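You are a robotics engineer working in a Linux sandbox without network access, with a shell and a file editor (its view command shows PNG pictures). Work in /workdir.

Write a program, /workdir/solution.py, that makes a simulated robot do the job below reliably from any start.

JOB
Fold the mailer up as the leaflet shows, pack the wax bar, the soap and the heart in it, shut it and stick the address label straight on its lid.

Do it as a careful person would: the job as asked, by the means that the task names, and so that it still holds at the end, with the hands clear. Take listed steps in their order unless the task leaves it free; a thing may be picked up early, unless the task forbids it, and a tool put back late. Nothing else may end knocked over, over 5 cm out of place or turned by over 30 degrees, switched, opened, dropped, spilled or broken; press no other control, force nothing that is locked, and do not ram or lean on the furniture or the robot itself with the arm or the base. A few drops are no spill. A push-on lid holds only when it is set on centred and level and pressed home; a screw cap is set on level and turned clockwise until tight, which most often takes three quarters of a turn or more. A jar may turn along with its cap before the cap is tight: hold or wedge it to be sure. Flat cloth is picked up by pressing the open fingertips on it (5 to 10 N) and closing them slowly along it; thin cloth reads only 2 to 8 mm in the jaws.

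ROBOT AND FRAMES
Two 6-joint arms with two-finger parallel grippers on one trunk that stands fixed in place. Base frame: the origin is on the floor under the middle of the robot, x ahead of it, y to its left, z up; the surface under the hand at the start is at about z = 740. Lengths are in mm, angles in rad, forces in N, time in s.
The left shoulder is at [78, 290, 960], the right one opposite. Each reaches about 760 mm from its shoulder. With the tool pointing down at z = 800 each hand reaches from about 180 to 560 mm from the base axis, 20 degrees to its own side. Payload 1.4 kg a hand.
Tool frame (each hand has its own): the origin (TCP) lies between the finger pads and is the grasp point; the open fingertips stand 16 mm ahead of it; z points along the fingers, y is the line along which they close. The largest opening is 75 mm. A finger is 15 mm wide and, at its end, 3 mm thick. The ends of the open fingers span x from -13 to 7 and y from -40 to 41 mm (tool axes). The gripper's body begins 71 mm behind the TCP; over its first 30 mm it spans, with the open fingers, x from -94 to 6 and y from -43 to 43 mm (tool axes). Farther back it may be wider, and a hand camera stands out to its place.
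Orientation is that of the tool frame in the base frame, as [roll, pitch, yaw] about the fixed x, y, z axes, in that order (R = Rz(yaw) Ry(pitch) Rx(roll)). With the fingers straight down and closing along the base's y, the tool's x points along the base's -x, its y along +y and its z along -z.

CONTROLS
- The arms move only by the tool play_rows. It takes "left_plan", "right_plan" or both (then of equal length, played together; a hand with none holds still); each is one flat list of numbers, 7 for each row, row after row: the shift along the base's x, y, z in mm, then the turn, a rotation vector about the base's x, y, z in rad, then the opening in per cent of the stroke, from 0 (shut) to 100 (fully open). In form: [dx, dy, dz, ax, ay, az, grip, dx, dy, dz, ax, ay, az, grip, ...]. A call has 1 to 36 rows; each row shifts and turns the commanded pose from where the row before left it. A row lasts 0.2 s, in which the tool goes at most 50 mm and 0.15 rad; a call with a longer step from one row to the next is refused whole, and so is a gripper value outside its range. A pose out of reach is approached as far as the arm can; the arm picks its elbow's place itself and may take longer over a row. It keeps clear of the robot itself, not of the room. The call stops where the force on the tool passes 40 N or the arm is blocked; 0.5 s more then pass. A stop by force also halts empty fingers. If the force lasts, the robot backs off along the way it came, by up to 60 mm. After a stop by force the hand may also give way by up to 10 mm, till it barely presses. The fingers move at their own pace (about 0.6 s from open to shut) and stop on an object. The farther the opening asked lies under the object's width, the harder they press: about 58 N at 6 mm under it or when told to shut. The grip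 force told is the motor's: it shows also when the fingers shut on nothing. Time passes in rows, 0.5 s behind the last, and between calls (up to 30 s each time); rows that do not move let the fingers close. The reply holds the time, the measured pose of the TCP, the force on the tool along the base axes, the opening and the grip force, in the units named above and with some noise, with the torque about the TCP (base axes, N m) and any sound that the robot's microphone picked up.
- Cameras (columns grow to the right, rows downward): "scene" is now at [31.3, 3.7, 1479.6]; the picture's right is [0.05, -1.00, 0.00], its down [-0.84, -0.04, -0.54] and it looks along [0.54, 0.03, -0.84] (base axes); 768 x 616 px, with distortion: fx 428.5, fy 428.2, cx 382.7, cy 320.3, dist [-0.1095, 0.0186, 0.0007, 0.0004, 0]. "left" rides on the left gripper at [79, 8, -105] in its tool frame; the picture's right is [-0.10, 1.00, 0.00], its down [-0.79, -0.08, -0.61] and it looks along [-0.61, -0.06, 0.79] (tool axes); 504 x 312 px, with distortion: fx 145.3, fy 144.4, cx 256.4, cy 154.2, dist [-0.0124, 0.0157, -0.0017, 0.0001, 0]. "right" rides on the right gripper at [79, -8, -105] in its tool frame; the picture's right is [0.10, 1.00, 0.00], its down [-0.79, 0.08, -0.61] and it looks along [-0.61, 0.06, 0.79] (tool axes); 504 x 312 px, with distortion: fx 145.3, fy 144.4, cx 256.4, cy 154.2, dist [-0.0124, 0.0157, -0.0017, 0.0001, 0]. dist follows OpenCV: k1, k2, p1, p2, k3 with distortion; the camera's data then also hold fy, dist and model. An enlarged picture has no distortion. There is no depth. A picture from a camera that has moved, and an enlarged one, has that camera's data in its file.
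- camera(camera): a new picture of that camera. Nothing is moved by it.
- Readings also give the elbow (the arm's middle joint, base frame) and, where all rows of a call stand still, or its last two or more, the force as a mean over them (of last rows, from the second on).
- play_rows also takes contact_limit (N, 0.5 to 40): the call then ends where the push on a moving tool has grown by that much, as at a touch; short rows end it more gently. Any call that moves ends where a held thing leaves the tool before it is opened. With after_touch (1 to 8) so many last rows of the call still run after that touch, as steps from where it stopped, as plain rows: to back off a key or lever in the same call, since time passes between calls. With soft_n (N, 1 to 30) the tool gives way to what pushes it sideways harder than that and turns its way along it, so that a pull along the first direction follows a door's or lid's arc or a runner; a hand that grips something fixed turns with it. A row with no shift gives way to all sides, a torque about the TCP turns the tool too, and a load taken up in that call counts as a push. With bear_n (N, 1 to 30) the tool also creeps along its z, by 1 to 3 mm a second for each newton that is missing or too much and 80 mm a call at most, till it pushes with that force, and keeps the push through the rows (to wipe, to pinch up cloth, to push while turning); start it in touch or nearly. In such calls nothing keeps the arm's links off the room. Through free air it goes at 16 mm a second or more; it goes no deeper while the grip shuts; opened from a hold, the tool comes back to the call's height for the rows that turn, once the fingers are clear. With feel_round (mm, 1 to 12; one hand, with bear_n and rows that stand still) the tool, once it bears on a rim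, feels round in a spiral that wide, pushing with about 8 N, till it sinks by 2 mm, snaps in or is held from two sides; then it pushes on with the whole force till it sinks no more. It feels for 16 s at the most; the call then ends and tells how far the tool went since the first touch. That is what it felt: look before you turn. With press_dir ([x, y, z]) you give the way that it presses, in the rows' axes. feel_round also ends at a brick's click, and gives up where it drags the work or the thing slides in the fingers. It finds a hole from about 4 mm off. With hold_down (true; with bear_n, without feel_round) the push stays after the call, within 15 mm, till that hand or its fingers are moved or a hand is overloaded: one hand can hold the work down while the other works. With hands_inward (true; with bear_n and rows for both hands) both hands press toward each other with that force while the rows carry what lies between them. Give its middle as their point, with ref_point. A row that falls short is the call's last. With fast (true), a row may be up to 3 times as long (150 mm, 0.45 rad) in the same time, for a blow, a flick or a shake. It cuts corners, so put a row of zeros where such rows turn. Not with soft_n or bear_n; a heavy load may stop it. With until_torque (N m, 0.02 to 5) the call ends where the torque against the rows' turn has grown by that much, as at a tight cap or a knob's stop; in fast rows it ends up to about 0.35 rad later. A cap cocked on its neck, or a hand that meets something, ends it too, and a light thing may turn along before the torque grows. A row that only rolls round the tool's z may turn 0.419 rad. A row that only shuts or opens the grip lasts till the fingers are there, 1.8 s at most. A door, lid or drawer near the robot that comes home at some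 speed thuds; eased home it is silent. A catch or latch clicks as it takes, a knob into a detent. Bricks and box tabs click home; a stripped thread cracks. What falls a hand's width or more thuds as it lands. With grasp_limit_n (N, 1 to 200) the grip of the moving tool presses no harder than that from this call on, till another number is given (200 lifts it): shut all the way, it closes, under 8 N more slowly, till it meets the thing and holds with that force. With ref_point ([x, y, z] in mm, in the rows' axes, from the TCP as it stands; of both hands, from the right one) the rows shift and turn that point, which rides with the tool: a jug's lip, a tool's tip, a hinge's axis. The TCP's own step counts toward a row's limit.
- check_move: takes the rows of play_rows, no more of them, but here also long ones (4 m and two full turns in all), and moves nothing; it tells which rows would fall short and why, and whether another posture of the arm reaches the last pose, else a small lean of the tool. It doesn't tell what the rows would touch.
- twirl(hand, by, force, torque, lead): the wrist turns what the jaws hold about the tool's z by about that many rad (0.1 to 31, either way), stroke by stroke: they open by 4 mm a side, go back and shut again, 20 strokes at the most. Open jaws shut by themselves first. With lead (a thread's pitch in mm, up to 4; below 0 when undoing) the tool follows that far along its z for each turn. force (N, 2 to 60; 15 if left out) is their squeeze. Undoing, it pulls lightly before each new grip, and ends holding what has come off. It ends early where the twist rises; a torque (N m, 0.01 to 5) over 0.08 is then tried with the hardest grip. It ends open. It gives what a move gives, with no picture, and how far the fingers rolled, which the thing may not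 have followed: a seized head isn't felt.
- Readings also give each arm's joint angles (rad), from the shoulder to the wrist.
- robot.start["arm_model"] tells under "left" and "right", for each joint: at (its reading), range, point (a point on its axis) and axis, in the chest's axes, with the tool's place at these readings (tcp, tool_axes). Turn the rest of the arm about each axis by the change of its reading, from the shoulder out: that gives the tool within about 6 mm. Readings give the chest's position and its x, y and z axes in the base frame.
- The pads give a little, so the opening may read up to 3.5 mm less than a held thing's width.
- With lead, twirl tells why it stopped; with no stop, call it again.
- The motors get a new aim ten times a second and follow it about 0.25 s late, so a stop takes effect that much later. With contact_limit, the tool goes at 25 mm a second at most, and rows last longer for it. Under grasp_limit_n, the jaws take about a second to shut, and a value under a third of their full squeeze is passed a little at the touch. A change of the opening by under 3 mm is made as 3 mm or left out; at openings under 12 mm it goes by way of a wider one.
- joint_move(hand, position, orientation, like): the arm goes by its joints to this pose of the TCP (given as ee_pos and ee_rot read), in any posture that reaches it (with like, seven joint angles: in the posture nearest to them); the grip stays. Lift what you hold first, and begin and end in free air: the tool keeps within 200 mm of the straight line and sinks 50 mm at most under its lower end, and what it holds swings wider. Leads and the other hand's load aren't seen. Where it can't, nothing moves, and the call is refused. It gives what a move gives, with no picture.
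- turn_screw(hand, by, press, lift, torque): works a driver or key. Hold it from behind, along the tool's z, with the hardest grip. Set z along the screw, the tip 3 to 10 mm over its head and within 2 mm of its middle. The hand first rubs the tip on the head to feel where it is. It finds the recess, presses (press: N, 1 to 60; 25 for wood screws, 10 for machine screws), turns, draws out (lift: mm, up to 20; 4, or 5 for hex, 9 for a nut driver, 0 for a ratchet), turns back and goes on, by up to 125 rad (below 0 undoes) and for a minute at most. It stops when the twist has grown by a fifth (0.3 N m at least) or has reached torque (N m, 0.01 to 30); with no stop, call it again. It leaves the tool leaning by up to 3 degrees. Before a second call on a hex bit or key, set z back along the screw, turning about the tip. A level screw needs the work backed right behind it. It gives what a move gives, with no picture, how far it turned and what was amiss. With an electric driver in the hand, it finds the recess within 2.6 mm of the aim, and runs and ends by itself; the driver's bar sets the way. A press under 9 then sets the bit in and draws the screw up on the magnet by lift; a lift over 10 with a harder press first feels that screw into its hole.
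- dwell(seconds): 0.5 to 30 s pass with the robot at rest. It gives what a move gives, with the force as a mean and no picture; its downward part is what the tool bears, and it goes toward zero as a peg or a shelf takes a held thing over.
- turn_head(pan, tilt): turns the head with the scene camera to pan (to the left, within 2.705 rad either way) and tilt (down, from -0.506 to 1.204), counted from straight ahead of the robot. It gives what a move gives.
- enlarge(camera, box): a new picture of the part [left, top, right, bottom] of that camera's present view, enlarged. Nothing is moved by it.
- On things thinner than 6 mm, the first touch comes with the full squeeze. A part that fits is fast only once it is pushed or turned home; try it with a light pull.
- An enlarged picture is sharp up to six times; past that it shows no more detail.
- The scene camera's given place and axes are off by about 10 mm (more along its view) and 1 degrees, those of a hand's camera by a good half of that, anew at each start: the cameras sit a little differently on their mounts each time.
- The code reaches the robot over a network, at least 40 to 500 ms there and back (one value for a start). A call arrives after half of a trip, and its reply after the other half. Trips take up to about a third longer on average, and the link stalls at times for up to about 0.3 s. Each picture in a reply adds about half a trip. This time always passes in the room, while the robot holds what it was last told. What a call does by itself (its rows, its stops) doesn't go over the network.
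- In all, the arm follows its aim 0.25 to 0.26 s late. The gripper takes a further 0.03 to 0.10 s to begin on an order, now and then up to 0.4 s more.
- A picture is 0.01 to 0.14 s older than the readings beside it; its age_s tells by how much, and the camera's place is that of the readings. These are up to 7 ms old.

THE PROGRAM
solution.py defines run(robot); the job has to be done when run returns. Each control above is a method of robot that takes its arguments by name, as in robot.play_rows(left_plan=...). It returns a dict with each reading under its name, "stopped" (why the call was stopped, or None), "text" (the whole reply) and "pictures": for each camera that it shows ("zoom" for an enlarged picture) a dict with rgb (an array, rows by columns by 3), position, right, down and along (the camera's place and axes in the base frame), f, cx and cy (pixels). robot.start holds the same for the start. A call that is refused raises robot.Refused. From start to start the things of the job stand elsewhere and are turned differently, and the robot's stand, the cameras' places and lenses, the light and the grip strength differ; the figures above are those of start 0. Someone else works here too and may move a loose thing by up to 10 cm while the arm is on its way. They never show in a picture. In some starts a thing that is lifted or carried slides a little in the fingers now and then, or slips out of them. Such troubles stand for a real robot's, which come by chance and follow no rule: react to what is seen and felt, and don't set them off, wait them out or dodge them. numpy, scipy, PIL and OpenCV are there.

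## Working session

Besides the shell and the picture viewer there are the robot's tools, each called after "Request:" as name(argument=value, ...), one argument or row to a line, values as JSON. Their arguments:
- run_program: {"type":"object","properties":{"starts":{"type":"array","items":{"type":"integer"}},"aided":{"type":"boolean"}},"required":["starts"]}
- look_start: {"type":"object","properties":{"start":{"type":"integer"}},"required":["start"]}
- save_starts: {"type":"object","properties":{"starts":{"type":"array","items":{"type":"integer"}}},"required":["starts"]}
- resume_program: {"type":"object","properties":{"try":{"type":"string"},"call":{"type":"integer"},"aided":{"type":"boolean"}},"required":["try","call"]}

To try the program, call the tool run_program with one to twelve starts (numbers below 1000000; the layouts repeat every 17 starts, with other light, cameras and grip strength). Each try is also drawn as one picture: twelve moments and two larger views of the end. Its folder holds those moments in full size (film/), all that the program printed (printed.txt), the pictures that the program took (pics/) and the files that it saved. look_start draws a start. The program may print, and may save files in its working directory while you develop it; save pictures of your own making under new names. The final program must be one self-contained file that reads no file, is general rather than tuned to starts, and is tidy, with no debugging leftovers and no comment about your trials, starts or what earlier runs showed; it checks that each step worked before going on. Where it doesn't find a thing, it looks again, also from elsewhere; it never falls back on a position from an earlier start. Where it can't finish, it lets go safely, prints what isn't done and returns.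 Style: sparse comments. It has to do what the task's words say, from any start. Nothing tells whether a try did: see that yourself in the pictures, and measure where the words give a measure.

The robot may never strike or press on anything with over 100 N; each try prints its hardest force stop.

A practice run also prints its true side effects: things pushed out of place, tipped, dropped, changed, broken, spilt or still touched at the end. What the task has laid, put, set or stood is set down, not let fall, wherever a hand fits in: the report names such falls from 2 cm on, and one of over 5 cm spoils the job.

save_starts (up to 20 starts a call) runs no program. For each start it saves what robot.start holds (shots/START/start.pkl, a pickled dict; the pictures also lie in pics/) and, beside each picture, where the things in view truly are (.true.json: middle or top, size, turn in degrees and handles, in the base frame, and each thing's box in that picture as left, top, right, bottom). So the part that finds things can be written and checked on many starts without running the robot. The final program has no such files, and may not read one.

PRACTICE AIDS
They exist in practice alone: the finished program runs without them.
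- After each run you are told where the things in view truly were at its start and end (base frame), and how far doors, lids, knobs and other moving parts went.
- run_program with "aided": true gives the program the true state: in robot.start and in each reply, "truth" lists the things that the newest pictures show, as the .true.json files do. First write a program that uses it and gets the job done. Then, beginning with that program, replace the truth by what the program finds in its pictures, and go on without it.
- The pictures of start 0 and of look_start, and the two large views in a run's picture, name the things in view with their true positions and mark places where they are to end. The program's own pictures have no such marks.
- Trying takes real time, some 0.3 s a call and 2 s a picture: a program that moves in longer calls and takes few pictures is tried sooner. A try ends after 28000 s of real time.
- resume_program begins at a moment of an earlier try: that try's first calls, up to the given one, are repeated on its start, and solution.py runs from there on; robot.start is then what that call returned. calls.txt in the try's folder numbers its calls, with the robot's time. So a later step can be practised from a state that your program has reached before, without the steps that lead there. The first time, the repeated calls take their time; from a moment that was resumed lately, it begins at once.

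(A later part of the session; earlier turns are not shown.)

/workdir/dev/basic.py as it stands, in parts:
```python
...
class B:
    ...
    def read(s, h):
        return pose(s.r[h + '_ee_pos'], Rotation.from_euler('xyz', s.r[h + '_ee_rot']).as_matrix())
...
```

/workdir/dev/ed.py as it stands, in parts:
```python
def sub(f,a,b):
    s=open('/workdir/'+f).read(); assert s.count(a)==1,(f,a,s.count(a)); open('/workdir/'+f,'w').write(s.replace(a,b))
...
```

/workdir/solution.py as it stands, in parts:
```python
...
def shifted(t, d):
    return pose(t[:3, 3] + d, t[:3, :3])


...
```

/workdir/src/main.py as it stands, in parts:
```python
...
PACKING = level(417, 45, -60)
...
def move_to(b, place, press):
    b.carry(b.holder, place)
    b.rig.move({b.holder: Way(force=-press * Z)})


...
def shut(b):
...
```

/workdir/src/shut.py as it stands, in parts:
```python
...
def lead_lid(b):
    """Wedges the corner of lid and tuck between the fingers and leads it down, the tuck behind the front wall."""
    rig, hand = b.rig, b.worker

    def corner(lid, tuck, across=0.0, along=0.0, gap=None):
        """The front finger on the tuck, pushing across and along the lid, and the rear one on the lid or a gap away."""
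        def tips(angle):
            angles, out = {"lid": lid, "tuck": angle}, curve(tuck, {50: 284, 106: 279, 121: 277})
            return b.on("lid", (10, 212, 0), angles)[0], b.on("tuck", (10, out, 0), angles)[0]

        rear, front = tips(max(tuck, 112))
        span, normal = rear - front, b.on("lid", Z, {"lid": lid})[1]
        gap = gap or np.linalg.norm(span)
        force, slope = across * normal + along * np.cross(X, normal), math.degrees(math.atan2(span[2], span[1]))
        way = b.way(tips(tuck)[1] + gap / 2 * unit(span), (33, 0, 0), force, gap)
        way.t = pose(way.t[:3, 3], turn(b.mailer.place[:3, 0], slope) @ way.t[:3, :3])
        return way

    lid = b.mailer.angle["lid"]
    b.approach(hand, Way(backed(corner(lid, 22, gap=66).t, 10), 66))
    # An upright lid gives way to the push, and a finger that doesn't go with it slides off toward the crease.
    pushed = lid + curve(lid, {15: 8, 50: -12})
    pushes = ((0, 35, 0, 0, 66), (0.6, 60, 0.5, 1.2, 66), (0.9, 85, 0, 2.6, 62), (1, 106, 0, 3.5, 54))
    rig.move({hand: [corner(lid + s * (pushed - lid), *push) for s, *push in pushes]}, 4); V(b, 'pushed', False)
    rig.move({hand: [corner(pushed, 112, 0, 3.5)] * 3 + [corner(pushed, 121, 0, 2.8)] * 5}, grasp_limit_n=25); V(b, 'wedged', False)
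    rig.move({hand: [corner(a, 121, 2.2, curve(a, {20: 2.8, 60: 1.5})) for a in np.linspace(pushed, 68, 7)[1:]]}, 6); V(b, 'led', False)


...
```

```bash
cd /workdir && cat src/main.py && cat /tmp/o.py && cat dev/b.sh dev/l.sh dev/h.sh dev/t.sh
```

```text
def survey(rig):
    """Finds the table and the blank, and fits the cameras and the arms to it."""
    rig.travel({h: Way(PARK[h], 0) for h in HANDS})
    rig.look_at(vec(450, 0, TABLE))
    for _ in range(3):
        blank = find_flat_blank(rig.scene_view())
        view = rig.close_up(apply(blank, (0, 60, 0)), 340)
        if not locate_camera(view, blank, (30, 20, 12, 8, 5, 3, 3))[0]:
            continue
        rig.scene_fix = inv(view.given) @ view.pose
        if all(calibrate_arm(rig, h, blank) for h in HANDS) and lies_at(see_flat(rig), blank, 3):
            break
    else:
        raise Failed("the flat mailer is not to be made out")
    blank = recentre(rig) @ blank
    rig.travel({h: Way(PARK[h], 0) for h in HANDS})
    edge = find_table_edge(rig.scene); log('survey', edge, find_left_edge(rig.scene, edge), rig.arm[L].x[6:12], brief(Mailer(blank)))
    return Bench(rig, Mailer(blank), edge, find_left_edge(rig.scene, edge))


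TRIES = 4
PACKING = level(417, 45, -60)


def back_wall(b):
    if b.mailer.angle["back"] < 10:
        b.mailer = slide_flat(b.rig, see_flat(b.rig), level(max(390, b.edge + 140), -10, 0), b.edge)
    raise_back(b, 156 + 3 * b.tries)
    b.park()
    angle = b.look(("back", 0, 90), ("left back ear+right back ear", -34, 0))
    expect(angle["back"] > 83.5 - 0.5 * b.tries, "the back wall doesn't stay up")


def front_wall(b):
    raise_front(b)
    b.park()
    expect(b.look(("front", 0, 120), BACK)["front"] > 68, "the front wall doesn't stay up")


def hold_at(b, place, x, press=8, lean=-40):
    if b.parked(b.holder):
        hold_front(b, x, lean)
    move_to(b, place, press)


def move_to(b, place, press):
    b.carry(b.holder, place)
    b.rig.move({b.holder: Way(force=-press * Z)})


def release(b):
    b.leave(b.holder, 30, 40, gap=36)
    b.park(b.holder)


def ears(b, hand, place):
    b.turn_to(hand)
    hold_at(b, place, -58)
    b.look(FRONT, BACK)
    fold_ears(b)
    b.park(hand)
    release(b)
    angle = b.look(FRONT, BACK, ("front ear", -30, 140), BACK_EAR)
    expect(min(angle[b.name("front ear")], angle[b.name("back ear")]) > 82, "an ear doesn't stay in")


def side_wall(b, hand, raised_at, rolled_at):
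    b.turn_to(hand)
    outer, rolled = b.name("outer"), ("outer+top+inner", 40, 90)
    if b.mailer.angle[outer] < 30:
        hold_at(b, raised_at, -20)
        if b.look(FRONT, BACK)["back"] < 84:
            stand_back(b)
        raise_side(b)
        b.park(hand)
        move_to(b, rolled_at, 10)
        b.mailer = b.mailer.bent({b.name("top"): 49, b.name("inner"): 4})
        expect(b.look(("outer", 0, 90), BACK)[outer] > 30, "the outer wall doesn't stay up")
    else:
        hold_at(b, rolled_at, -20, 10)
        b.look(FRONT, BACK)
    for _ in range(3):
        b.rig.clicked &= b.mailer.angle[outer] > 75
        if b.mailer.angle["back"] < 84:
            stand_back(b)
        roll_side(b)
        b.park(hand)
        upright = ("front ear", "back ear") + (("outer", "top", "inner") if b.rig.clicked else ())
        b.mailer = b.mailer.bent({b.name(part): 90 for part in upright})
        if b.look(rolled, BACK)[outer] > 75:
            break
    release(b)
    expect(b.look(FRONT)[outer] > 75, "the inner wall doesn't stay rolled in")
    seat_side(b)
    b.park(hand)
    expect(b.look(rolled, FRONT, BACK)[outer] > 84 and (b.rig.clicked or b.tries > 1), "the tabs haven't clicked home")


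def tuck(b):
    b.turn_to(R)
    hold_at(b, level(435, 95, -90), -45, 10, -46)
    b.look(("lid", -10, 10))
    fold_tuck(b)
    b.park(R)
    expect(b.look(LID, ("tuck", 0, 56))["tuck"] > 25, "the tuck doesn't stay folded")
    b.mailer = b.mailer.bent({"tuck": 48})


def wing(b, hand, place):
    b.turn_to(hand)
    hold_at(b, place, -45, 10, -46)
    b.look(LID)
    fold_wing(b, 158 + 5 * b.tries)
    b.park(hand)
    if hand == L:
        b.carry(b.holder, PACKING)
    release(b)
    expect(b.look(LID, ("wing", 0, 110))[b.name("wing")] > 82, "the wing doesn't stay folded")


def bring_back(b):
    b.turn_to(L)
    if not lies_at(b.mailer, PACKING, 28):
        hold_at(b, PACKING, -45, 8, -46)
        release(b)
        b.look()


def pack(b):
    """Sets the wax bar and the soap down side by side, parts them and sets the heart between them, or else on them."""
    parted = drawn = 0
    for _ in range(14):
        inside = packed(b)
        left = [n for n in GOODS if n not in inside]
        astray = [(at[0], misplaced(n, *at)) for n, at in inside.items() if misplaced(n, *at).any()]
        if not left and (not astray or drawn == 4):
            return
        bring_back(b)
        if not left:
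            draw_in(b, *astray[drawn % len(astray)])
            drawn += 1
        elif left[0] != "heart":
            pack_good(b, left[0], {"wax bar": -35, "soap": 33}[left[0]], see_goods(b, left))
        else:
            low, high = inside["wax bar"][0] + 20.5, inside["soap"][0] - 23.5
            if high - low < 52 and parted < 2:
                make_room(b, (low + high) / 2, 47 + 6 * parted)
                parted += 1
            else:
                pack_good(b, "heart", (low + high) / 2, see_goods(b, left), THICK if high - low < 48 else 7)
        b.look()
    raise Failed("the goods don't stay in the mailer")


def shut(b):
    b.turn_to(L)
    if b.mailer.angle["lid"] < 15:
        bring_back(b)
    elif b.mailer.angle["lid"] < 60:
        hold_side(b)
        move_to(b, shifted(PACKING, -20 * X), 12)
        b.look()
    if b.mailer.angle["lid"] < 60:
        lead_lid(b)
    if not b.parked(R):
        release(b)
    down = press_lid(b)
    b.go(L, b.way((110, 0, 190), (45, 0, 0), gap=62))
    from_side = b.rig.hand_view(L, [130, 30, 380, 185])
    hidden = arm_mask(from_side, shapes_now(b.rig))
    b.park()
    b.mailer = b.mailer.bent({"lid": 90.5, "tuck": 89})
    b.look()
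    seen = fit_mailer(from_side, hidden, b.mailer, [], (28, 14, 8))[0]
    lid = scan_crease(from_side, hidden, seen, ["lid"], (0, 90), ["tuck"]).angle["lid"]; log('lid', lid); keep(overlay(from_side, seen, hidden))
    if lid < 75 or not down:
        b.mailer = b.mailer.bent({"lid": lid, "tuck": curve(lid, {55: 62, 70: 95})})
        raise Failed("the lid doesn't stay shut")


def label(b):
    stick_label(b, take_label(b))


STEPS = (("moving the goods aside", clear_goods),
         ("raising the back wall", back_wall),
         ("raising the front wall", front_wall),
         ("folding the right ears", ears, R, level(400, 55, -90)),
         ("folding the left ears", ears, L, level(385, 0, -90)),
         ("rolling the left wall", side_wall, L, level(400, 0, -90), level(400, 0, -90)),
         ("rolling the right wall", side_wall, R, level(400, 150, -90), level(400, 60, -90)),
         ("folding the tuck", tuck),
         ("folding the right wing", wing, R, level(390, 50, -90)),
         ("folding the left wing", wing, L, level(380, -45, -90)),
         ("packing the goods", pack),
         ("shutting the lid", shut),
         ("sticking the label on", label),
         ("checking the label", check_label))


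def let_go(b):
    rig = b.rig
    if rig.way[L].gap == 0 and rig.width(L) > 35 and b.mailer.angle["left wing"] > 60:
        set_down(b, shifted(rig.way[L].t, (TABLE + 8 - rig.tip(L)[2]) * Z), rig.width(L))
    for hand in (b.worker, b.holder):
        if not b.parked(hand):
            b.leave(hand, 30, 40, gap=min(rig.width(hand) + 20, 75))
            b.park(hand)


def carry_out(b, step, *arguments):
    """Does a step. Where it fails, the hands let go, and it is begun again from what is seen then."""
    for b.tries in range(TRIES):
        try:
            if b.tries:
                b.look()
            return step(b, *arguments)
        except Exception as failure:
            print("Trouble:", failure); log('RETRY', failure)
            let_go(b)
    raise Failed("it failed again and again")


def run(robot):
    todo = list(STEPS)
    try:
        b = survey(Rig(robot))
        while todo:
            carry_out(b, *todo[0][1:])
            todo.pop(0)
        print("The mailer is folded, packed, shut and labelled.")
    except Exception as failure:
        print(f"Stopped, as {failure}. Not done:", ", ".join(name for name, *_ in todo))
PICS=False; LID0=-0.6; ERR=(0,6,0); TRIES=1
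_V=V
def run(robot):
    global lead_lid,V
    mine=lead_lid; lead_lid=old_lead
    (b,),robot=restore('096_start134/cp_10.pkl',robot); b.tries=0; prep(b)
    try: shut(b)
    except Failed as e: log('failed',e)
    mend(b); b.look(); lead_lid=mine; b.tries=1
    V=lambda b,tag,pic=True: W(b,tag,1)
    try: shut(b)
    except Failed as e: log('failed',e)
#!/bin/bash
cd /workdir; cat $(cat dev/order.txt) dev/dev.py "$@" > solution.py; python3 -m py_compile solution.py
#!/bin/bash
cd /workdir; d=$(ls -d runs/* | tail -1); echo $d; grep -v 'search\|^go\|====\|CHECK\|LOWROOM\|hsnap [0-9]* *$' $d/log.txt | sed -E 's/ [LR](frontE|backE|outer|top|inner)=[0-9.]+//g; s/  +/ /g' | cut -c1-170
#!/bin/bash
cd /workdir; P=$(ls -d runs/* | tail -1); python3 dev/mont.py a 4 470 $(grep -o 'hsnap [0-9]*' $P/log.txt | awk -v p=$P '{printf "%s/s%02d.jpg ",p,$2}') $(ls $P/s*.jpg | tail -1)
#!/bin/bash
cd /workdir; echo "$1" > /tmp/o.py; dev/b.sh dev/e97.py dev/e101.py dev/e103.py dev/e106.py /tmp/o.py
```

```bash
cd /workdir; cat dev/e97.py dev/e101.py dev/e103.py
```

```text
_snap,_hsnap=snap,hsnap
def snap(rig,p,rad=200,tag=''): pass
def hsnap(rig,h,box=None): pass
def Q(b,tag,p=None,hands=None): show(b.rig,tag,b.mailer.place,hands or [b.worker])
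def V(b,tag,pic=True):
    if PICS: _snap(b.rig,apply(b.mailer.place,(0,0,90)),170,tag); _hsnap(b.rig,b.worker,[130,40,380,195])
    Q(b,tag)
def LS(b,place,tag,hand=True): show(b.rig,tag,place,[R])
def prep(b):
    b.rig.reply=b.rig.robot.start
    b.mailer=Mailer(level(417.4,47.8,-60.2),b.mailer.angle|{'lid':LID0})
    b.rig.arm[L].x[6:9]+=b.mailer.place[:3,:3]@vec(*ERR)*-1
    b.rig.way[L]=Way(b.rig.arm[L].tip(b.rig.aim[L]),0)
def run(robot): drive(robot,'096_start134/cp_10.pkl',11,11,prep)
def W(b,tag,pic=False):
    rig=b.rig
    rig.close_up(apply(b.mailer.place,(0,20,130)),120)
    tr={t['name']:t for t in rig.robot.truth}
    if pic: _hsnap(rig,L,[130,40,380,195]); tr|={t['name']:t for t in rig.robot.truth}
    lid,tuck=[next((t['now'] for n,t in tr.items() if k in n and 'wing' not in n and 'now' in t),np.nan) for k in ('mailer lid','tuck')]
    back=next((t['now'] for n,t in tr.items() if 'back wall' in n),90)
    c=vec(*tr['mailer']['centre']) if 'mailer' in tr else None
    if c is not None:
        if not hasattr(b,'c0'): b.c0=c; b.p0=b.mailer.place
        b.dc=b.p0[:3,:3].T@(c-b.c0)
    m=Mailer(shifted(b.p0,b.p0[:3,:3]@(b.dc*(1,1,0))),b.mailer.angle|{'lid':lid,'tuck':tuck,'back':back})
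    t=shifted(rig.at(L),b.p0[:3,:3]@vec(*ERR)); g=rig.width(L)
    fs=[apply(t,(0,s*g/2,0)) for s in (1,-1)]; fs.sort(key=lambda p: apply(inv(m.place),p)[1])
    P=m.poses(); ft=apply(inv(P['tuck']),fs[0])-(0,236.9,0); rl=apply(inv(P['lid']),fs[1])-(0,236.9,0)
    Bi=inv(b.mailer.place)
    log(rig.robot.n,tag,f'lid {lid:.0f} tuck {tuck:.0f} back {back:.0f} box{b.dc[:2]} F{ft} R{rl[1:]} e{Bi[:3,:3]@(rig.tip(L)-rig.way[L].t[:3,3])} f{Bi[:3,:3]@rig.force(L)} g{g:.0f}')
def corner_of(b):
    def corner(lid, tuck, across=0.0, along=0.0, gap=None, out=None):
        def tips(angle):
            angles = {"lid": lid, "tuck": angle}
            return b.on("lid", (10, 210.9, 0), angles)[0], b.on("tuck", (10, 236.9+(out or 42), 0), angles)[0]
        rear, front = tips(max(tuck, 112))
        span, normal = rear - front, b.on("lid", Z, {"lid": lid})[1]
        gap = gap or np.linalg.norm(span)
        force, slope = across * normal + along * np.cross(X, normal), math.degrees(math.atan2(span[2], span[1]))
        way = b.way(tips(tuck)[1] + gap / 2 * unit(span), (LEAN, 0, 0), force, gap)
        way.t = pose(way.t[:3, 3], turn(b.mailer.place[:3, 0], slope) @ way.t[:3, :3])
        return way
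    return corner
LEAN=33
def old_lead(b):
    rig, hand = b.rig, b.worker; corner=corner_of(b)
    lid = b.mailer.angle["lid"]
    b.approach(hand, Way(backed(corner(lid, 22, gap=66).t, 10, 10), 66))
    rig.move({hand: [corner(lid, 35, gap=66), corner(lid + 1, 60, 0.5, 1.5, 66), corner(lid + 3, 85, 0, 3, 64), corner(lid + 4, 106, 0, 4, 58)]}, 8)
    rig.move({hand: [corner(lid + 4, 112, 0, 4)] * 3 + [corner(lid + 4, 121, 0, 3)] * 5}, grasp_limit_n=25)
    rig.move({hand: [corner(a, 121, 2.2, curve(a, {20: 3.0, 60: 1.5})) for a in np.linspace(lid + 4, 68, 7)[1:]]}, 6)
def mend(b):
    global ERR
    b.rig.arm[L].x[6:9]+=b.mailer.place[:3,:3]@vec(*ERR); ERR=(0,0,0)
    b.rig.way[L]=Way(b.rig.arm[L].tip(b.rig.aim[L]),0)
    b.mailer=Mailer(recentre(b.rig)@b.mailer.place,b.mailer.angle); b.rig.travel({h: Way(PARK[h], 0) for h in HANDS})
def new_lead(b):
    rig, hand, start = b.rig, b.worker, b.mailer.angle["lid"]
    least, spare, share = curve(start, {10: (112, 1, 1), 45: (50, 0, SHARE)})

    def corner(lid, tuck, across=0.0, along=0.0, play=0.0):
        def tips(angle):
            angles = {"lid": lid, "tuck": angle}
            return b.on("lid", (10, 210.9, 0), angles)[0], b.on("tuck", (10, 278.9, 0), angles)[0]

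        rear, front = tips(max(tuck, least))
        span, normal = rear - front, b.on("lid", Z, {"lid": lid})[1]
        gap = np.linalg.norm(span) + play * spare
        force, slope = share * (across * normal + along * np.cross(X, normal)), math.degrees(math.atan2(span[2], span[1]))
        way = b.way(tips(tuck)[1] + gap / 2 * unit(span), (33, 0, 0), force, gap)
        way.t = pose(way.t[:3, 3], turn(b.mailer.place[:3, 0], slope) @ way.t[:3, :3])
        return way

    lid = start
    b.approach(hand, Way(backed(corner(lid, 22, play=22).t, 10), 66)); W(b,'pre',1)
    for dl,t,ac,al,pl in ((0,35,0,0,22),(1,60,.5,1.5,22),(3,85,0,3,20),(4,106,0,4,14)):
        rig.move({hand: corner(lid+dl,t,ac,al,pl)}, 8); W(b,f'p{t}',1)
    rig.move({hand: [corner(lid + 4, 112, 0, 4)] * 3 + [corner(lid + 4, 121, 0, 3)] * 5}, grasp_limit_n=25); W(b, 'wedged',1)
    rig.move({hand: [corner(a, 121, 2.2, curve(a, {20: 3.0, 60: 1.5})) for a in np.linspace(lid + 4, 68, 7)[1:]]}, 6); W(b, 'led',1)
def run(robot):
    global lead_lid
    lead_lid=old_lead
    (b,),robot=restore('096_start134/cp_10.pkl',robot); b.tries=0; prep(b)
    try: shut(b)
    except Failed as e: log('failed',e)
    mend(b); b.look(); lead_lid=new_lead; b.tries=1
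    try: shut(b)
    except Failed as e: log('failed',e)
```

```bash
cd /workdir && python3 - <<'E'
exec(open('dev/ed.py').read())
sub('src/main.py','move_to(b, shifted(PACKING, -20 * X), 12)','move_to(b, PACKING, 8)')
sub('src/shut.py','{15: 8, 50: -12}','{15: 8, 50: -8}')
E
python3 dev/tidy.py && python3 -m py_compile solution.py && cp solution.py /tmp/solution_113.py && cp -r src /tmp/src_113 && diff /tmp/solution_095.py solution.py; wc solution.py
```

```text
undefined set()
2251 lines; 0 over 120; 0 over 130; 0 over 140
275a276
> FOOT = {h: pose((60, 300 * SIDE[h], 919)) for h in HANDS}
323,324c324
<         foot = pose((60, 300 * SIDE[self.hand], 919))
<         return foot @ nudge(np.concatenate([x[6:9], x[9:12] * DEG])) @ inv(foot)
---
>         return FOOT[self.hand] @ nudge(np.concatenate([x[6:9], x[9:12] * DEG])) @ inv(FOOT[self.hand])
913a914,926
> def recentre(rig):
>     """Takes the scene camera's error out of the frame, so that the arms stand where they should. Gives the change."""
>     x, y, yaw = np.mean([(*arm.x[6:8], arm.x[11] - SIDE[h] * arm.x[0]) for h, arm in rig.arm.items()], 0)
>     change = pose((60, 0, 0)) @ inv(level(60 + x, y, yaw, 0))
>     for hand, arm in rig.arm.items():
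>         base = inv(FOOT[hand]) @ change @ arm.base(arm.x) @ FOOT[hand]
>         arm.x[6:9], arm.x[9:12] = base[:3, 3], rotvec(base[:3, :3]) / DEG
>         rig.way[hand] = Way(change @ rig.way[hand].t, 0)
>     rig.scene.pose = change @ rig.scene.pose
>     rig.scene_fix = inv(rig.scene.given) @ rig.scene.pose
>     return change
> 
> 
1499a1513,1522
> def hold_side(b):
>     """Pinches the side wall ahead of the lid's wing: a push on a half shut lid would slide the mailer away."""
>     rig, hand = b.rig, b.holder
>     grab = b.way((-95, -40, 50), (-28, -25, 270), gap=32)
>     b.approach(hand, Way(backed(grab.t, 45), 32))
>     rig.move({hand: grab}, 12)
>     rig.grip(hand, 0, grasp_limit_n=GRIP)
>     expect(rig.width(hand) > 3, "the side wall is not in the fingers")
> 
> 
1507,1508c1530,1531
<             angles = {"lid": lid, "tuck": angle}
<             return b.on("lid", (10, 210.9, 0), angles)[0], b.on("tuck", (10, 278.9, 0), angles)[0]
---
>             angles, out = {"lid": lid, "tuck": angle}, curve(tuck, {50: 284, 106: 279, 121: 277})
>             return b.on("lid", (10, 212, 0), angles)[0], b.on("tuck", (10, out, 0), angles)[0]
1519,1523c1542,1548
<     b.approach(hand, Way(backed(corner(lid, 22, gap=66).t, 10, 10), 66))
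<     rig.move({hand: [corner(lid, 35, gap=66), corner(lid + 1, 60, 0.5, 1.5, 66), corner(lid + 3, 85, 0, 3, 64),
<                      corner(lid + 4, 106, 0, 4, 58)]}, 8)
<     rig.move({hand: [corner(lid + 4, 112, 0, 4)] * 3 + [corner(lid + 4, 121, 0, 3)] * 5}, grasp_limit_n=25)
<     rig.move({hand: [corner(a, 121, 2.2, curve(a, {20: 3.0, 60: 1.5})) for a in np.linspace(lid + 4, 68, 7)[1:]]}, 6)
---
>     b.approach(hand, Way(backed(corner(lid, 22, gap=66).t, 10), 66))
>     # An upright lid gives way to the push, and a finger that doesn't go with it slides off toward the crease.
>     pushed = lid + curve(lid, {15: 8, 50: -8})
>     pushes = ((0, 35, 0, 0, 66), (0.6, 60, 0.5, 1.2, 66), (0.9, 85, 0, 2.6, 62), (1, 106, 0, 3.5, 54))
>     rig.move({hand: [corner(lid + s * (pushed - lid), *push) for s, *push in pushes]}, 4)
>     rig.move({hand: [corner(pushed, 112, 0, 3.5)] * 3 + [corner(pushed, 121, 0, 2.8)] * 5}, grasp_limit_n=25)
>     rig.move({hand: [corner(a, 121, 2.2, curve(a, {20: 2.8, 60: 1.5})) for a in np.linspace(pushed, 68, 7)[1:]]}, 6)
1531c1556,1557
<         return b.push("lid", {"lid": lid}, (10, 205, 0), (22, -25, 0), force, gap=gap, off=(0, -gap / 2, 0))
---
>         return b.push("lid", {"lid": lid}, (10, 205, 0), (22, curve(lid, {72: -15, 85: -25}), 0), force, gap=gap,
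>                       off=(0, -gap / 2, 0))
2006,2011c2032,2033
<     shift = -np.append(np.mean([arm.x[6:8] for arm in rig.arm.values()], 0), 0)
<     for hand, arm in rig.arm.items():
<         arm.x[6:9] += shift
<         rig.way[hand] = Way(shifted(rig.way[hand].t, shift), 0)
<     rig.scene.pose = shifted(rig.scene.pose, shift)
<     rig.scene_fix = inv(rig.scene.given) @ rig.scene.pose
---
>     blank = recentre(rig) @ blank
>     rig.travel({h: Way(PARK[h], 0) for h in HANDS})
2013c2035
<     return Bench(rig, Mailer(shifted(blank, shift)), edge, find_left_edge(rig.scene, edge))
---
>     return Bench(rig, Mailer(blank), edge, find_left_edge(rig.scene, edge))
2153a2176,2179
>     elif b.mailer.angle["lid"] < 60:
>         hold_side(b)
>         move_to(b, PACKING, 8)
>         b.look()
2155a2182,2183
>     if not b.parked(R):
>         release(b)
2163c2191,2192
<     lid = scan_crease(from_side, hidden, b.mailer, ["lid"], (0, 90), ["tuck"]).angle["lid"]
---
>     seen = fit_mailer(from_side, hidden, b.mailer, [], (28, 14, 8))[0]
>     lid = scan_crease(from_side, hidden, seen, ["lid"], (0, 90), ["tuck"]).angle["lid"]
 2250 13471 99265 solution.py
```

Request:
run_program(
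  starts=[140,141,142,143,144,145,146,147,148,149,150,185],
  aided=false,
)

```text
start 140: the program ran to its end; ended at 1203 s after 561 calls; force stops 0; side effects: none; picture: runs/113_start140/film.png
truly, at the start (base frame, mm): mailer middle [386.0, -65.0, 741.0], turned -15.0 degrees; wax bar middle [228.0, 449.0, 748.0], turned -87.0 degrees; mailer inside top [387.0, -61.0, 743.0], turned -15.0 degrees; soap middle [506.0, 306.0, 748.0], turned 0.0 degrees; heart middle [272.0, 282.0, 748.0], turned 176.0 degrees; address label middle [385.0, -379.0, 815.0], turned -63.0 degrees; mailer front wall middle [364.0, -153.0, 741.0], turned to 0.0 degrees (shut 90.0, open 0.0); mailer left outer wall middle [261.0, -33.0, 741.0], turned to -0.0 degrees (shut 90.0, open 0.0); mailer left front ear middle [247.0, -121.0, 741.0], turned to -0.0 degrees (shut 90.0, open 0.0); mailer left wall top middle [227.0, -24.0, 741.0], turned to 0.0 degrees (shut 90.0, open 0.0); mailer back wall middle [409.0, 23.0, 741.0], turned to -0.0 degrees (shut 90.0, open 0.0); mailer left back ear middle [291.0, 51.0, 741.0], turned to 0.0 degrees (shut 90.0, open 0.0); mailer left inner wall middle [194.0, -15.0, 741.0], turned to 0.0 degrees (shut 90.0, open 0.0); mailer right front ear middle [481.0, -182.0, 741.0], turned to -0.0 degrees (shut 90.0, open 0.0); mailer right outer wall middle [512.0, -98.0, 741.0], turned to -0.0 degrees (shut 90.0, open 0.0); mailer left lid wing middle [325.0, 137.0, 741.0], turned to 0.0 degrees (shut 90.0, open 0.0)
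truly, at the end (base frame, mm): mailer middle [430.0, 50.0, 741.0], turned -61.0 degrees; mailer inside top [434.0, 52.0, 743.0], turned -61.0 degrees; soap middle [464.0, 8.0, 751.0], turned 36.0 degrees; address label middle [443.0, 34.0, 804.0], turned -61.0 degrees; label feeder middle [422.0, -361.0, 777.0], turned -63.0 degrees; mailer left wall top middle [383.0, 132.0, 804.0], turned to 91.6 degrees (shut 90.0, open 0.0); mailer left outer wall middle [382.0, 135.0, 773.0], turned to 89.6 degrees (shut 90.0, open 0.0); mailer left inner wall middle [385.0, 129.0, 773.0], turned to 87.8 degrees (shut 90.0, open 0.0); mailer left lid wing middle [388.0, 126.0, 779.0], turned to 89.1 degrees (shut 90.0, open 0.0); mailer left front ear middle [355.0, 116.0, 772.0], turned to 89.5 degrees (shut 90.0, open 0.0)
truly, parts that move: mailer front wall turns from 90 (shut) to 0 (open) degrees: 0 at the start, 0 to 136.1 on the way, 89.3 at the end; mailer left outer wall turns from 90 (shut) to 0 (open) degrees: -0 at the start, -0 to 90.7 on the way, 89.6 at the end; mailer left front ear turns from 90 (shut) to 0 (open) degrees: -0 at the start, -3.2 to 166.8 on the way, 89.5 at the end; mailer left wall top turns from 90 (shut) to 0 (open) degrees: 0 at the start, 0 to 98 on the way, 91.6 at the end; mailer back wall turns from 90 (shut) to 0 (open) degrees: -0 at the start, -0 to 150.3 on the way, 91.1 at the end; mailer left back ear turns from 90 (shut) to 0 (open) degrees: 0 at the start, -41.1 to 158 on the way, 89.5 at the end; mailer left inner wall turns from 90 (shut) to 0 (open) degrees: 0 at the start, 0 to 108.6 on the way, 87.8 at the end; mailer right front ear turns from 90 (shut) to 0 (open) degrees: -0 at the start, -3.2 to 162.2 on the way, 89.5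 at the end
The mailer is folded, packed, shut and labelled.

start 141: the program ran to its end; ended at 1232 s after 566 calls; force stops 0; side effects: none; picture: runs/113_start141/film.png
truly, at the start (base frame, mm): mailer middle [488.0, -163.0, 741.0], turned -131.0 degrees; wax bar middle [506.0, 145.0, 748.0], turned 171.0 degrees; mailer inside top [491.0, -166.0, 743.0], turned -131.0 degrees; soap middle [401.0, 175.0, 748.0], turned 46.0 degrees; heart middle [485.0, 307.0, 748.0], turned 180.0 degrees; address label middle [353.0, -499.0, 815.0], turned -85.0 degrees; mailer right front ear middle [341.0, -196.0, 741.0], turned to -0.0 degrees (shut 90.0, open 0.0); mailer front wall middle [420.0, -104.0, 741.0], turned to 0.0 degrees (shut 90.0, open 0.0); mailer right outer wall middle [403.0, -261.0, 741.0], turned to -0.0 degrees (shut 90.0, open 0.0); mailer right wall top middle [380.0, -287.0, 741.0], turned to 0.0 degrees (shut 90.0, open 0.0); mailer right inner wall middle [357.0, -313.0, 741.0], turned to 0.0 degrees (shut 90.0, open 0.0); mailer right back ear middle [476.0, -313.0, 741.0], turned to 0.0 degrees (shut 90.0, open 0.0); mailer left front ear middle [500.0, -13.0, 741.0], turned to -0.0 degrees (shut 90.0, open 0.0); mailer back wall middle [556.0, -222.0, 741.0], turned to -0.0 degrees (shut 90.0, open 0.0); mailer left outer wall middle [573.0, -65.0, 741.0], turned to -0.0 degrees (shut 90.0, open 0.0); label feeder middle [394.0, -495.0, 777.0], turned -85.0 degrees
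truly, at the end (base frame, mm): mailer middle [429.0, 44.0, 741.0], turned -60.0 degrees; wax bar middle [413.0, 94.0, 751.0], turned -155.0 degrees; mailer inside top [433.0, 46.0, 743.0], turned -60.0 degrees; soap middle [463.0, -3.0, 751.0], turned 35.0 degrees; heart middle [441.0, 49.0, 751.0], turned 121.0 degrees; address label middle [443.0, 29.0, 804.0], turned -60.0 degrees; label feeder middle [394.0, -495.0, 777.0], turned -85.0 degrees; mailer left wall top middle [382.0, 127.0, 805.0], turned to 90.1 degrees (shut 90.0, open 0.0); mailer left outer wall middle [380.0, 130.0, 773.0], turned to 89.6 degrees (shut 90.0, open 0.0); mailer left back ear middle [410.0, 143.0, 771.0], turned to 89.5 degrees (shut 90.0, open 0.0); mailer left inner wall middle [384.0, 124.0, 774.0], turned to 89.3 degrees (shut 90.0, open 0.0); mailer left lid wing middle [386.0, 120.0, 779.0], turned to 89.1 degrees (shut 90.0, open 0.0); mailer left front ear middle [353.0, 110.0, 772.0], turned to 89.5 degrees (shut 90.0, open 0.0)
truly, parts that move: mailer right front ear turns from 90 (shut) to 0 (open) degrees: -0 at the start, -2.2 to 162 on the way, 89.5 at the end; mailer front wall turns from 90 (shut) to 0 (open) degrees: 0 at the start, 0 to 135.5 on the way, 89.3 at the end; mailer right outer wall turns from 90 (shut) to 0 (open) degrees: -0 at the start, -0 to 90.4 on the way, 89.6 at the end; mailer right wall top turns from 90 (shut) to 0 (open) degrees: 0 at the start, 0 to 99.6 on the way, 91.4 at the end; mailer right inner wall turns from 90 (shut) to 0 (open) degrees: 0 at the start, 0 to 105.1 on the way, 87.9 at the end; mailer right back ear turns from 90 (shut) to 0 (open) degrees: 0 at the start, -41.6 to 154.8 on the way, 89.5 at the end; mailer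 left front ear turns from 90 (shut) to 0 (open) degrees: -0 at the start, -2.2 to 165.4 on the way, 89.5 at the end; mailer back wall turns from 90 (shut) to 0 (open) degrees: -0 at the start, -0 to 150.4 on the way, 91.1 at the end
The mailer is folded, packed, shut and labelled.

start 142: the program ran to its end; ended at 1272 s after 567 calls; force stops 0; side effects: none; picture: runs/113_start142/film.png
truly, at the start (base frame, mm): mailer middle [511.0, -165.0, 741.0], turned -28.0 degrees; wax bar middle [430.0, 254.0, 748.0], turned -119.0 degrees; mailer inside top [512.0, -161.0, 743.0], turned -28.0 degrees; soap middle [452.0, 426.0, 748.0], turned 150.0 degrees; heart middle [585.0, 244.0, 748.0], turned 115.0 degrees; address label middle [503.0, -386.0, 815.0], turned -93.0 degrees; label feeder middle [544.0, -389.0, 777.0], turned -93.0 degrees; mailer left front ear middle [362.0, -187.0, 741.0], turned to -0.0 degrees (shut 90.0, open 0.0); mailer front wall middle [469.0, -245.0, 741.0], turned to 0.0 degrees (shut 90.0, open 0.0); mailer right front ear middle [576.0, -300.0, 741.0], turned to -0.0 degrees (shut 90.0, open 0.0); mailer left outer wall middle [396.0, -104.0, 741.0], turned to -0.0 degrees (shut 90.0, open 0.0)
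truly, at the end (base frame, mm): mailer middle [428.0, 42.0, 741.0], turned -60.0 degrees; mailer inside top [431.0, 44.0, 743.0], turned -60.0 degrees; heart middle [442.0, 49.0, 751.0], turned 117.0 degrees; address label middle [442.0, 26.0, 804.0], turned -60.0 degrees; label feeder middle [544.0, -389.0, 777.0], turned -93.0 degrees; mailer left wall top middle [380.0, 125.0, 804.0], turned to 91.6 degrees (shut 90.0, open 0.0); mailer left outer wall middle [379.0, 127.0, 773.0], turned to 89.6 degrees (shut 90.0, open 0.0); mailer left back ear middle [408.0, 141.0, 771.0], turned to 89.5 degrees (shut 90.0, open 0.0); mailer left inner wall middle [382.0, 121.0, 773.0], turned to 87.8 degrees (shut 90.0, open 0.0); mailer left lid wing middle [385.0, 118.0, 779.0], turned to 89.2 degrees (shut 90.0, open 0.0); mailer left front ear middle [352.0, 108.0, 772.0], turned to 89.5 degrees (shut 90.0, open 0.0)
truly, parts that move: mailer left front ear turns from 90 (shut) to 0 (open) degrees: -0 at the start, -0 to 169.6 on the way, 89.5 at the end; mailer front wall turns from 90 (shut) to 0 (open) degrees: 0 at the start, 0 to 124.1 on the way, 89.2 at the end; mailer right front ear turns from 90 (shut) to 0 (open) degrees: -0 at the start, -0 to 161 on the way, 89.5 at the end; mailer left outer wall turns from 90 (shut) to 0 (open) degrees: -0 at the start, -0 to 90.7 on the way, 89.6 at the end; mailer left back ear turns from 90 (shut) to 0 (open) degrees: 0 at the start, -40.1 to 157.2 on the way, 89.5 at the end; mailer left lid wing turns from 90 (shut) to 0 (open) degrees: 0 at the start, 0 to 153.7 on the way, 89.2 at the end; mailer left wall top turns from 90 (shut) to 0 (open) degrees: 0 at the start, 0 to 98.4 on the way, 91.6 at the end; mailer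 left inner wall turns from 90 (shut) to 0 (open) degrees: 0 at the start, 0 to 105.4 on the way, 87.8 at the end
The mailer is folded, packed, shut and labelled.

start 143: the program ran to its end; ended at 1255 s after 590 calls; force stops 0; side effects: none; picture: runs/113_start143/film.png
truly, at the start (base frame, mm): mailer middle [342.0, -128.0, 741.0], turned -85.0 degrees; wax bar middle [244.0, 293.0, 748.0], turned -137.0 degrees; mailer inside top [346.0, -127.0, 743.0], turned -85.0 degrees; soap middle [425.0, 130.0, 748.0], turned -104.0 degrees; heart middle [386.0, 315.0, 748.0], turned 47.0 degrees; address label middle [440.0, -376.0, 815.0], turned -116.0 degrees; mailer left inner wall middle [327.0, 71.0, 741.0], turned to 0.0 degrees (shut 90.0, open 0.0); mailer right outer wall middle [353.0, -257.0, 741.0], turned to -0.0 degrees (shut 90.0, open 0.0); mailer left wall top middle [329.0, 37.0, 741.0], turned to 0.0 degrees (shut 90.0, open 0.0); mailer right wall top middle [355.0, -292.0, 741.0], turned to 0.0 degrees (shut 90.0, open 0.0); mailer back wall middle [433.0, -120.0, 741.0], turned to -0.0 degrees (shut 90.0, open 0.0); mailer right back ear middle [441.0, -241.0, 741.0], turned to 0.0 degrees (shut 90.0, open 0.0); mailer front wall middle [252.0, -135.0, 741.0], turned to 0.0 degrees (shut 90.0, open 0.0); mailer right front ear middle [263.0, -255.0, 741.0], turned to -0.0 degrees (shut 90.0, open 0.0); mailer left outer wall middle [332.0, 2.0, 741.0], turned to -0.0 degrees (shut 90.0, open 0.0); mailer right inner wall middle [358.0, -326.0, 741.0], turned to 0.0 degrees (shut 90.0, open 0.0)
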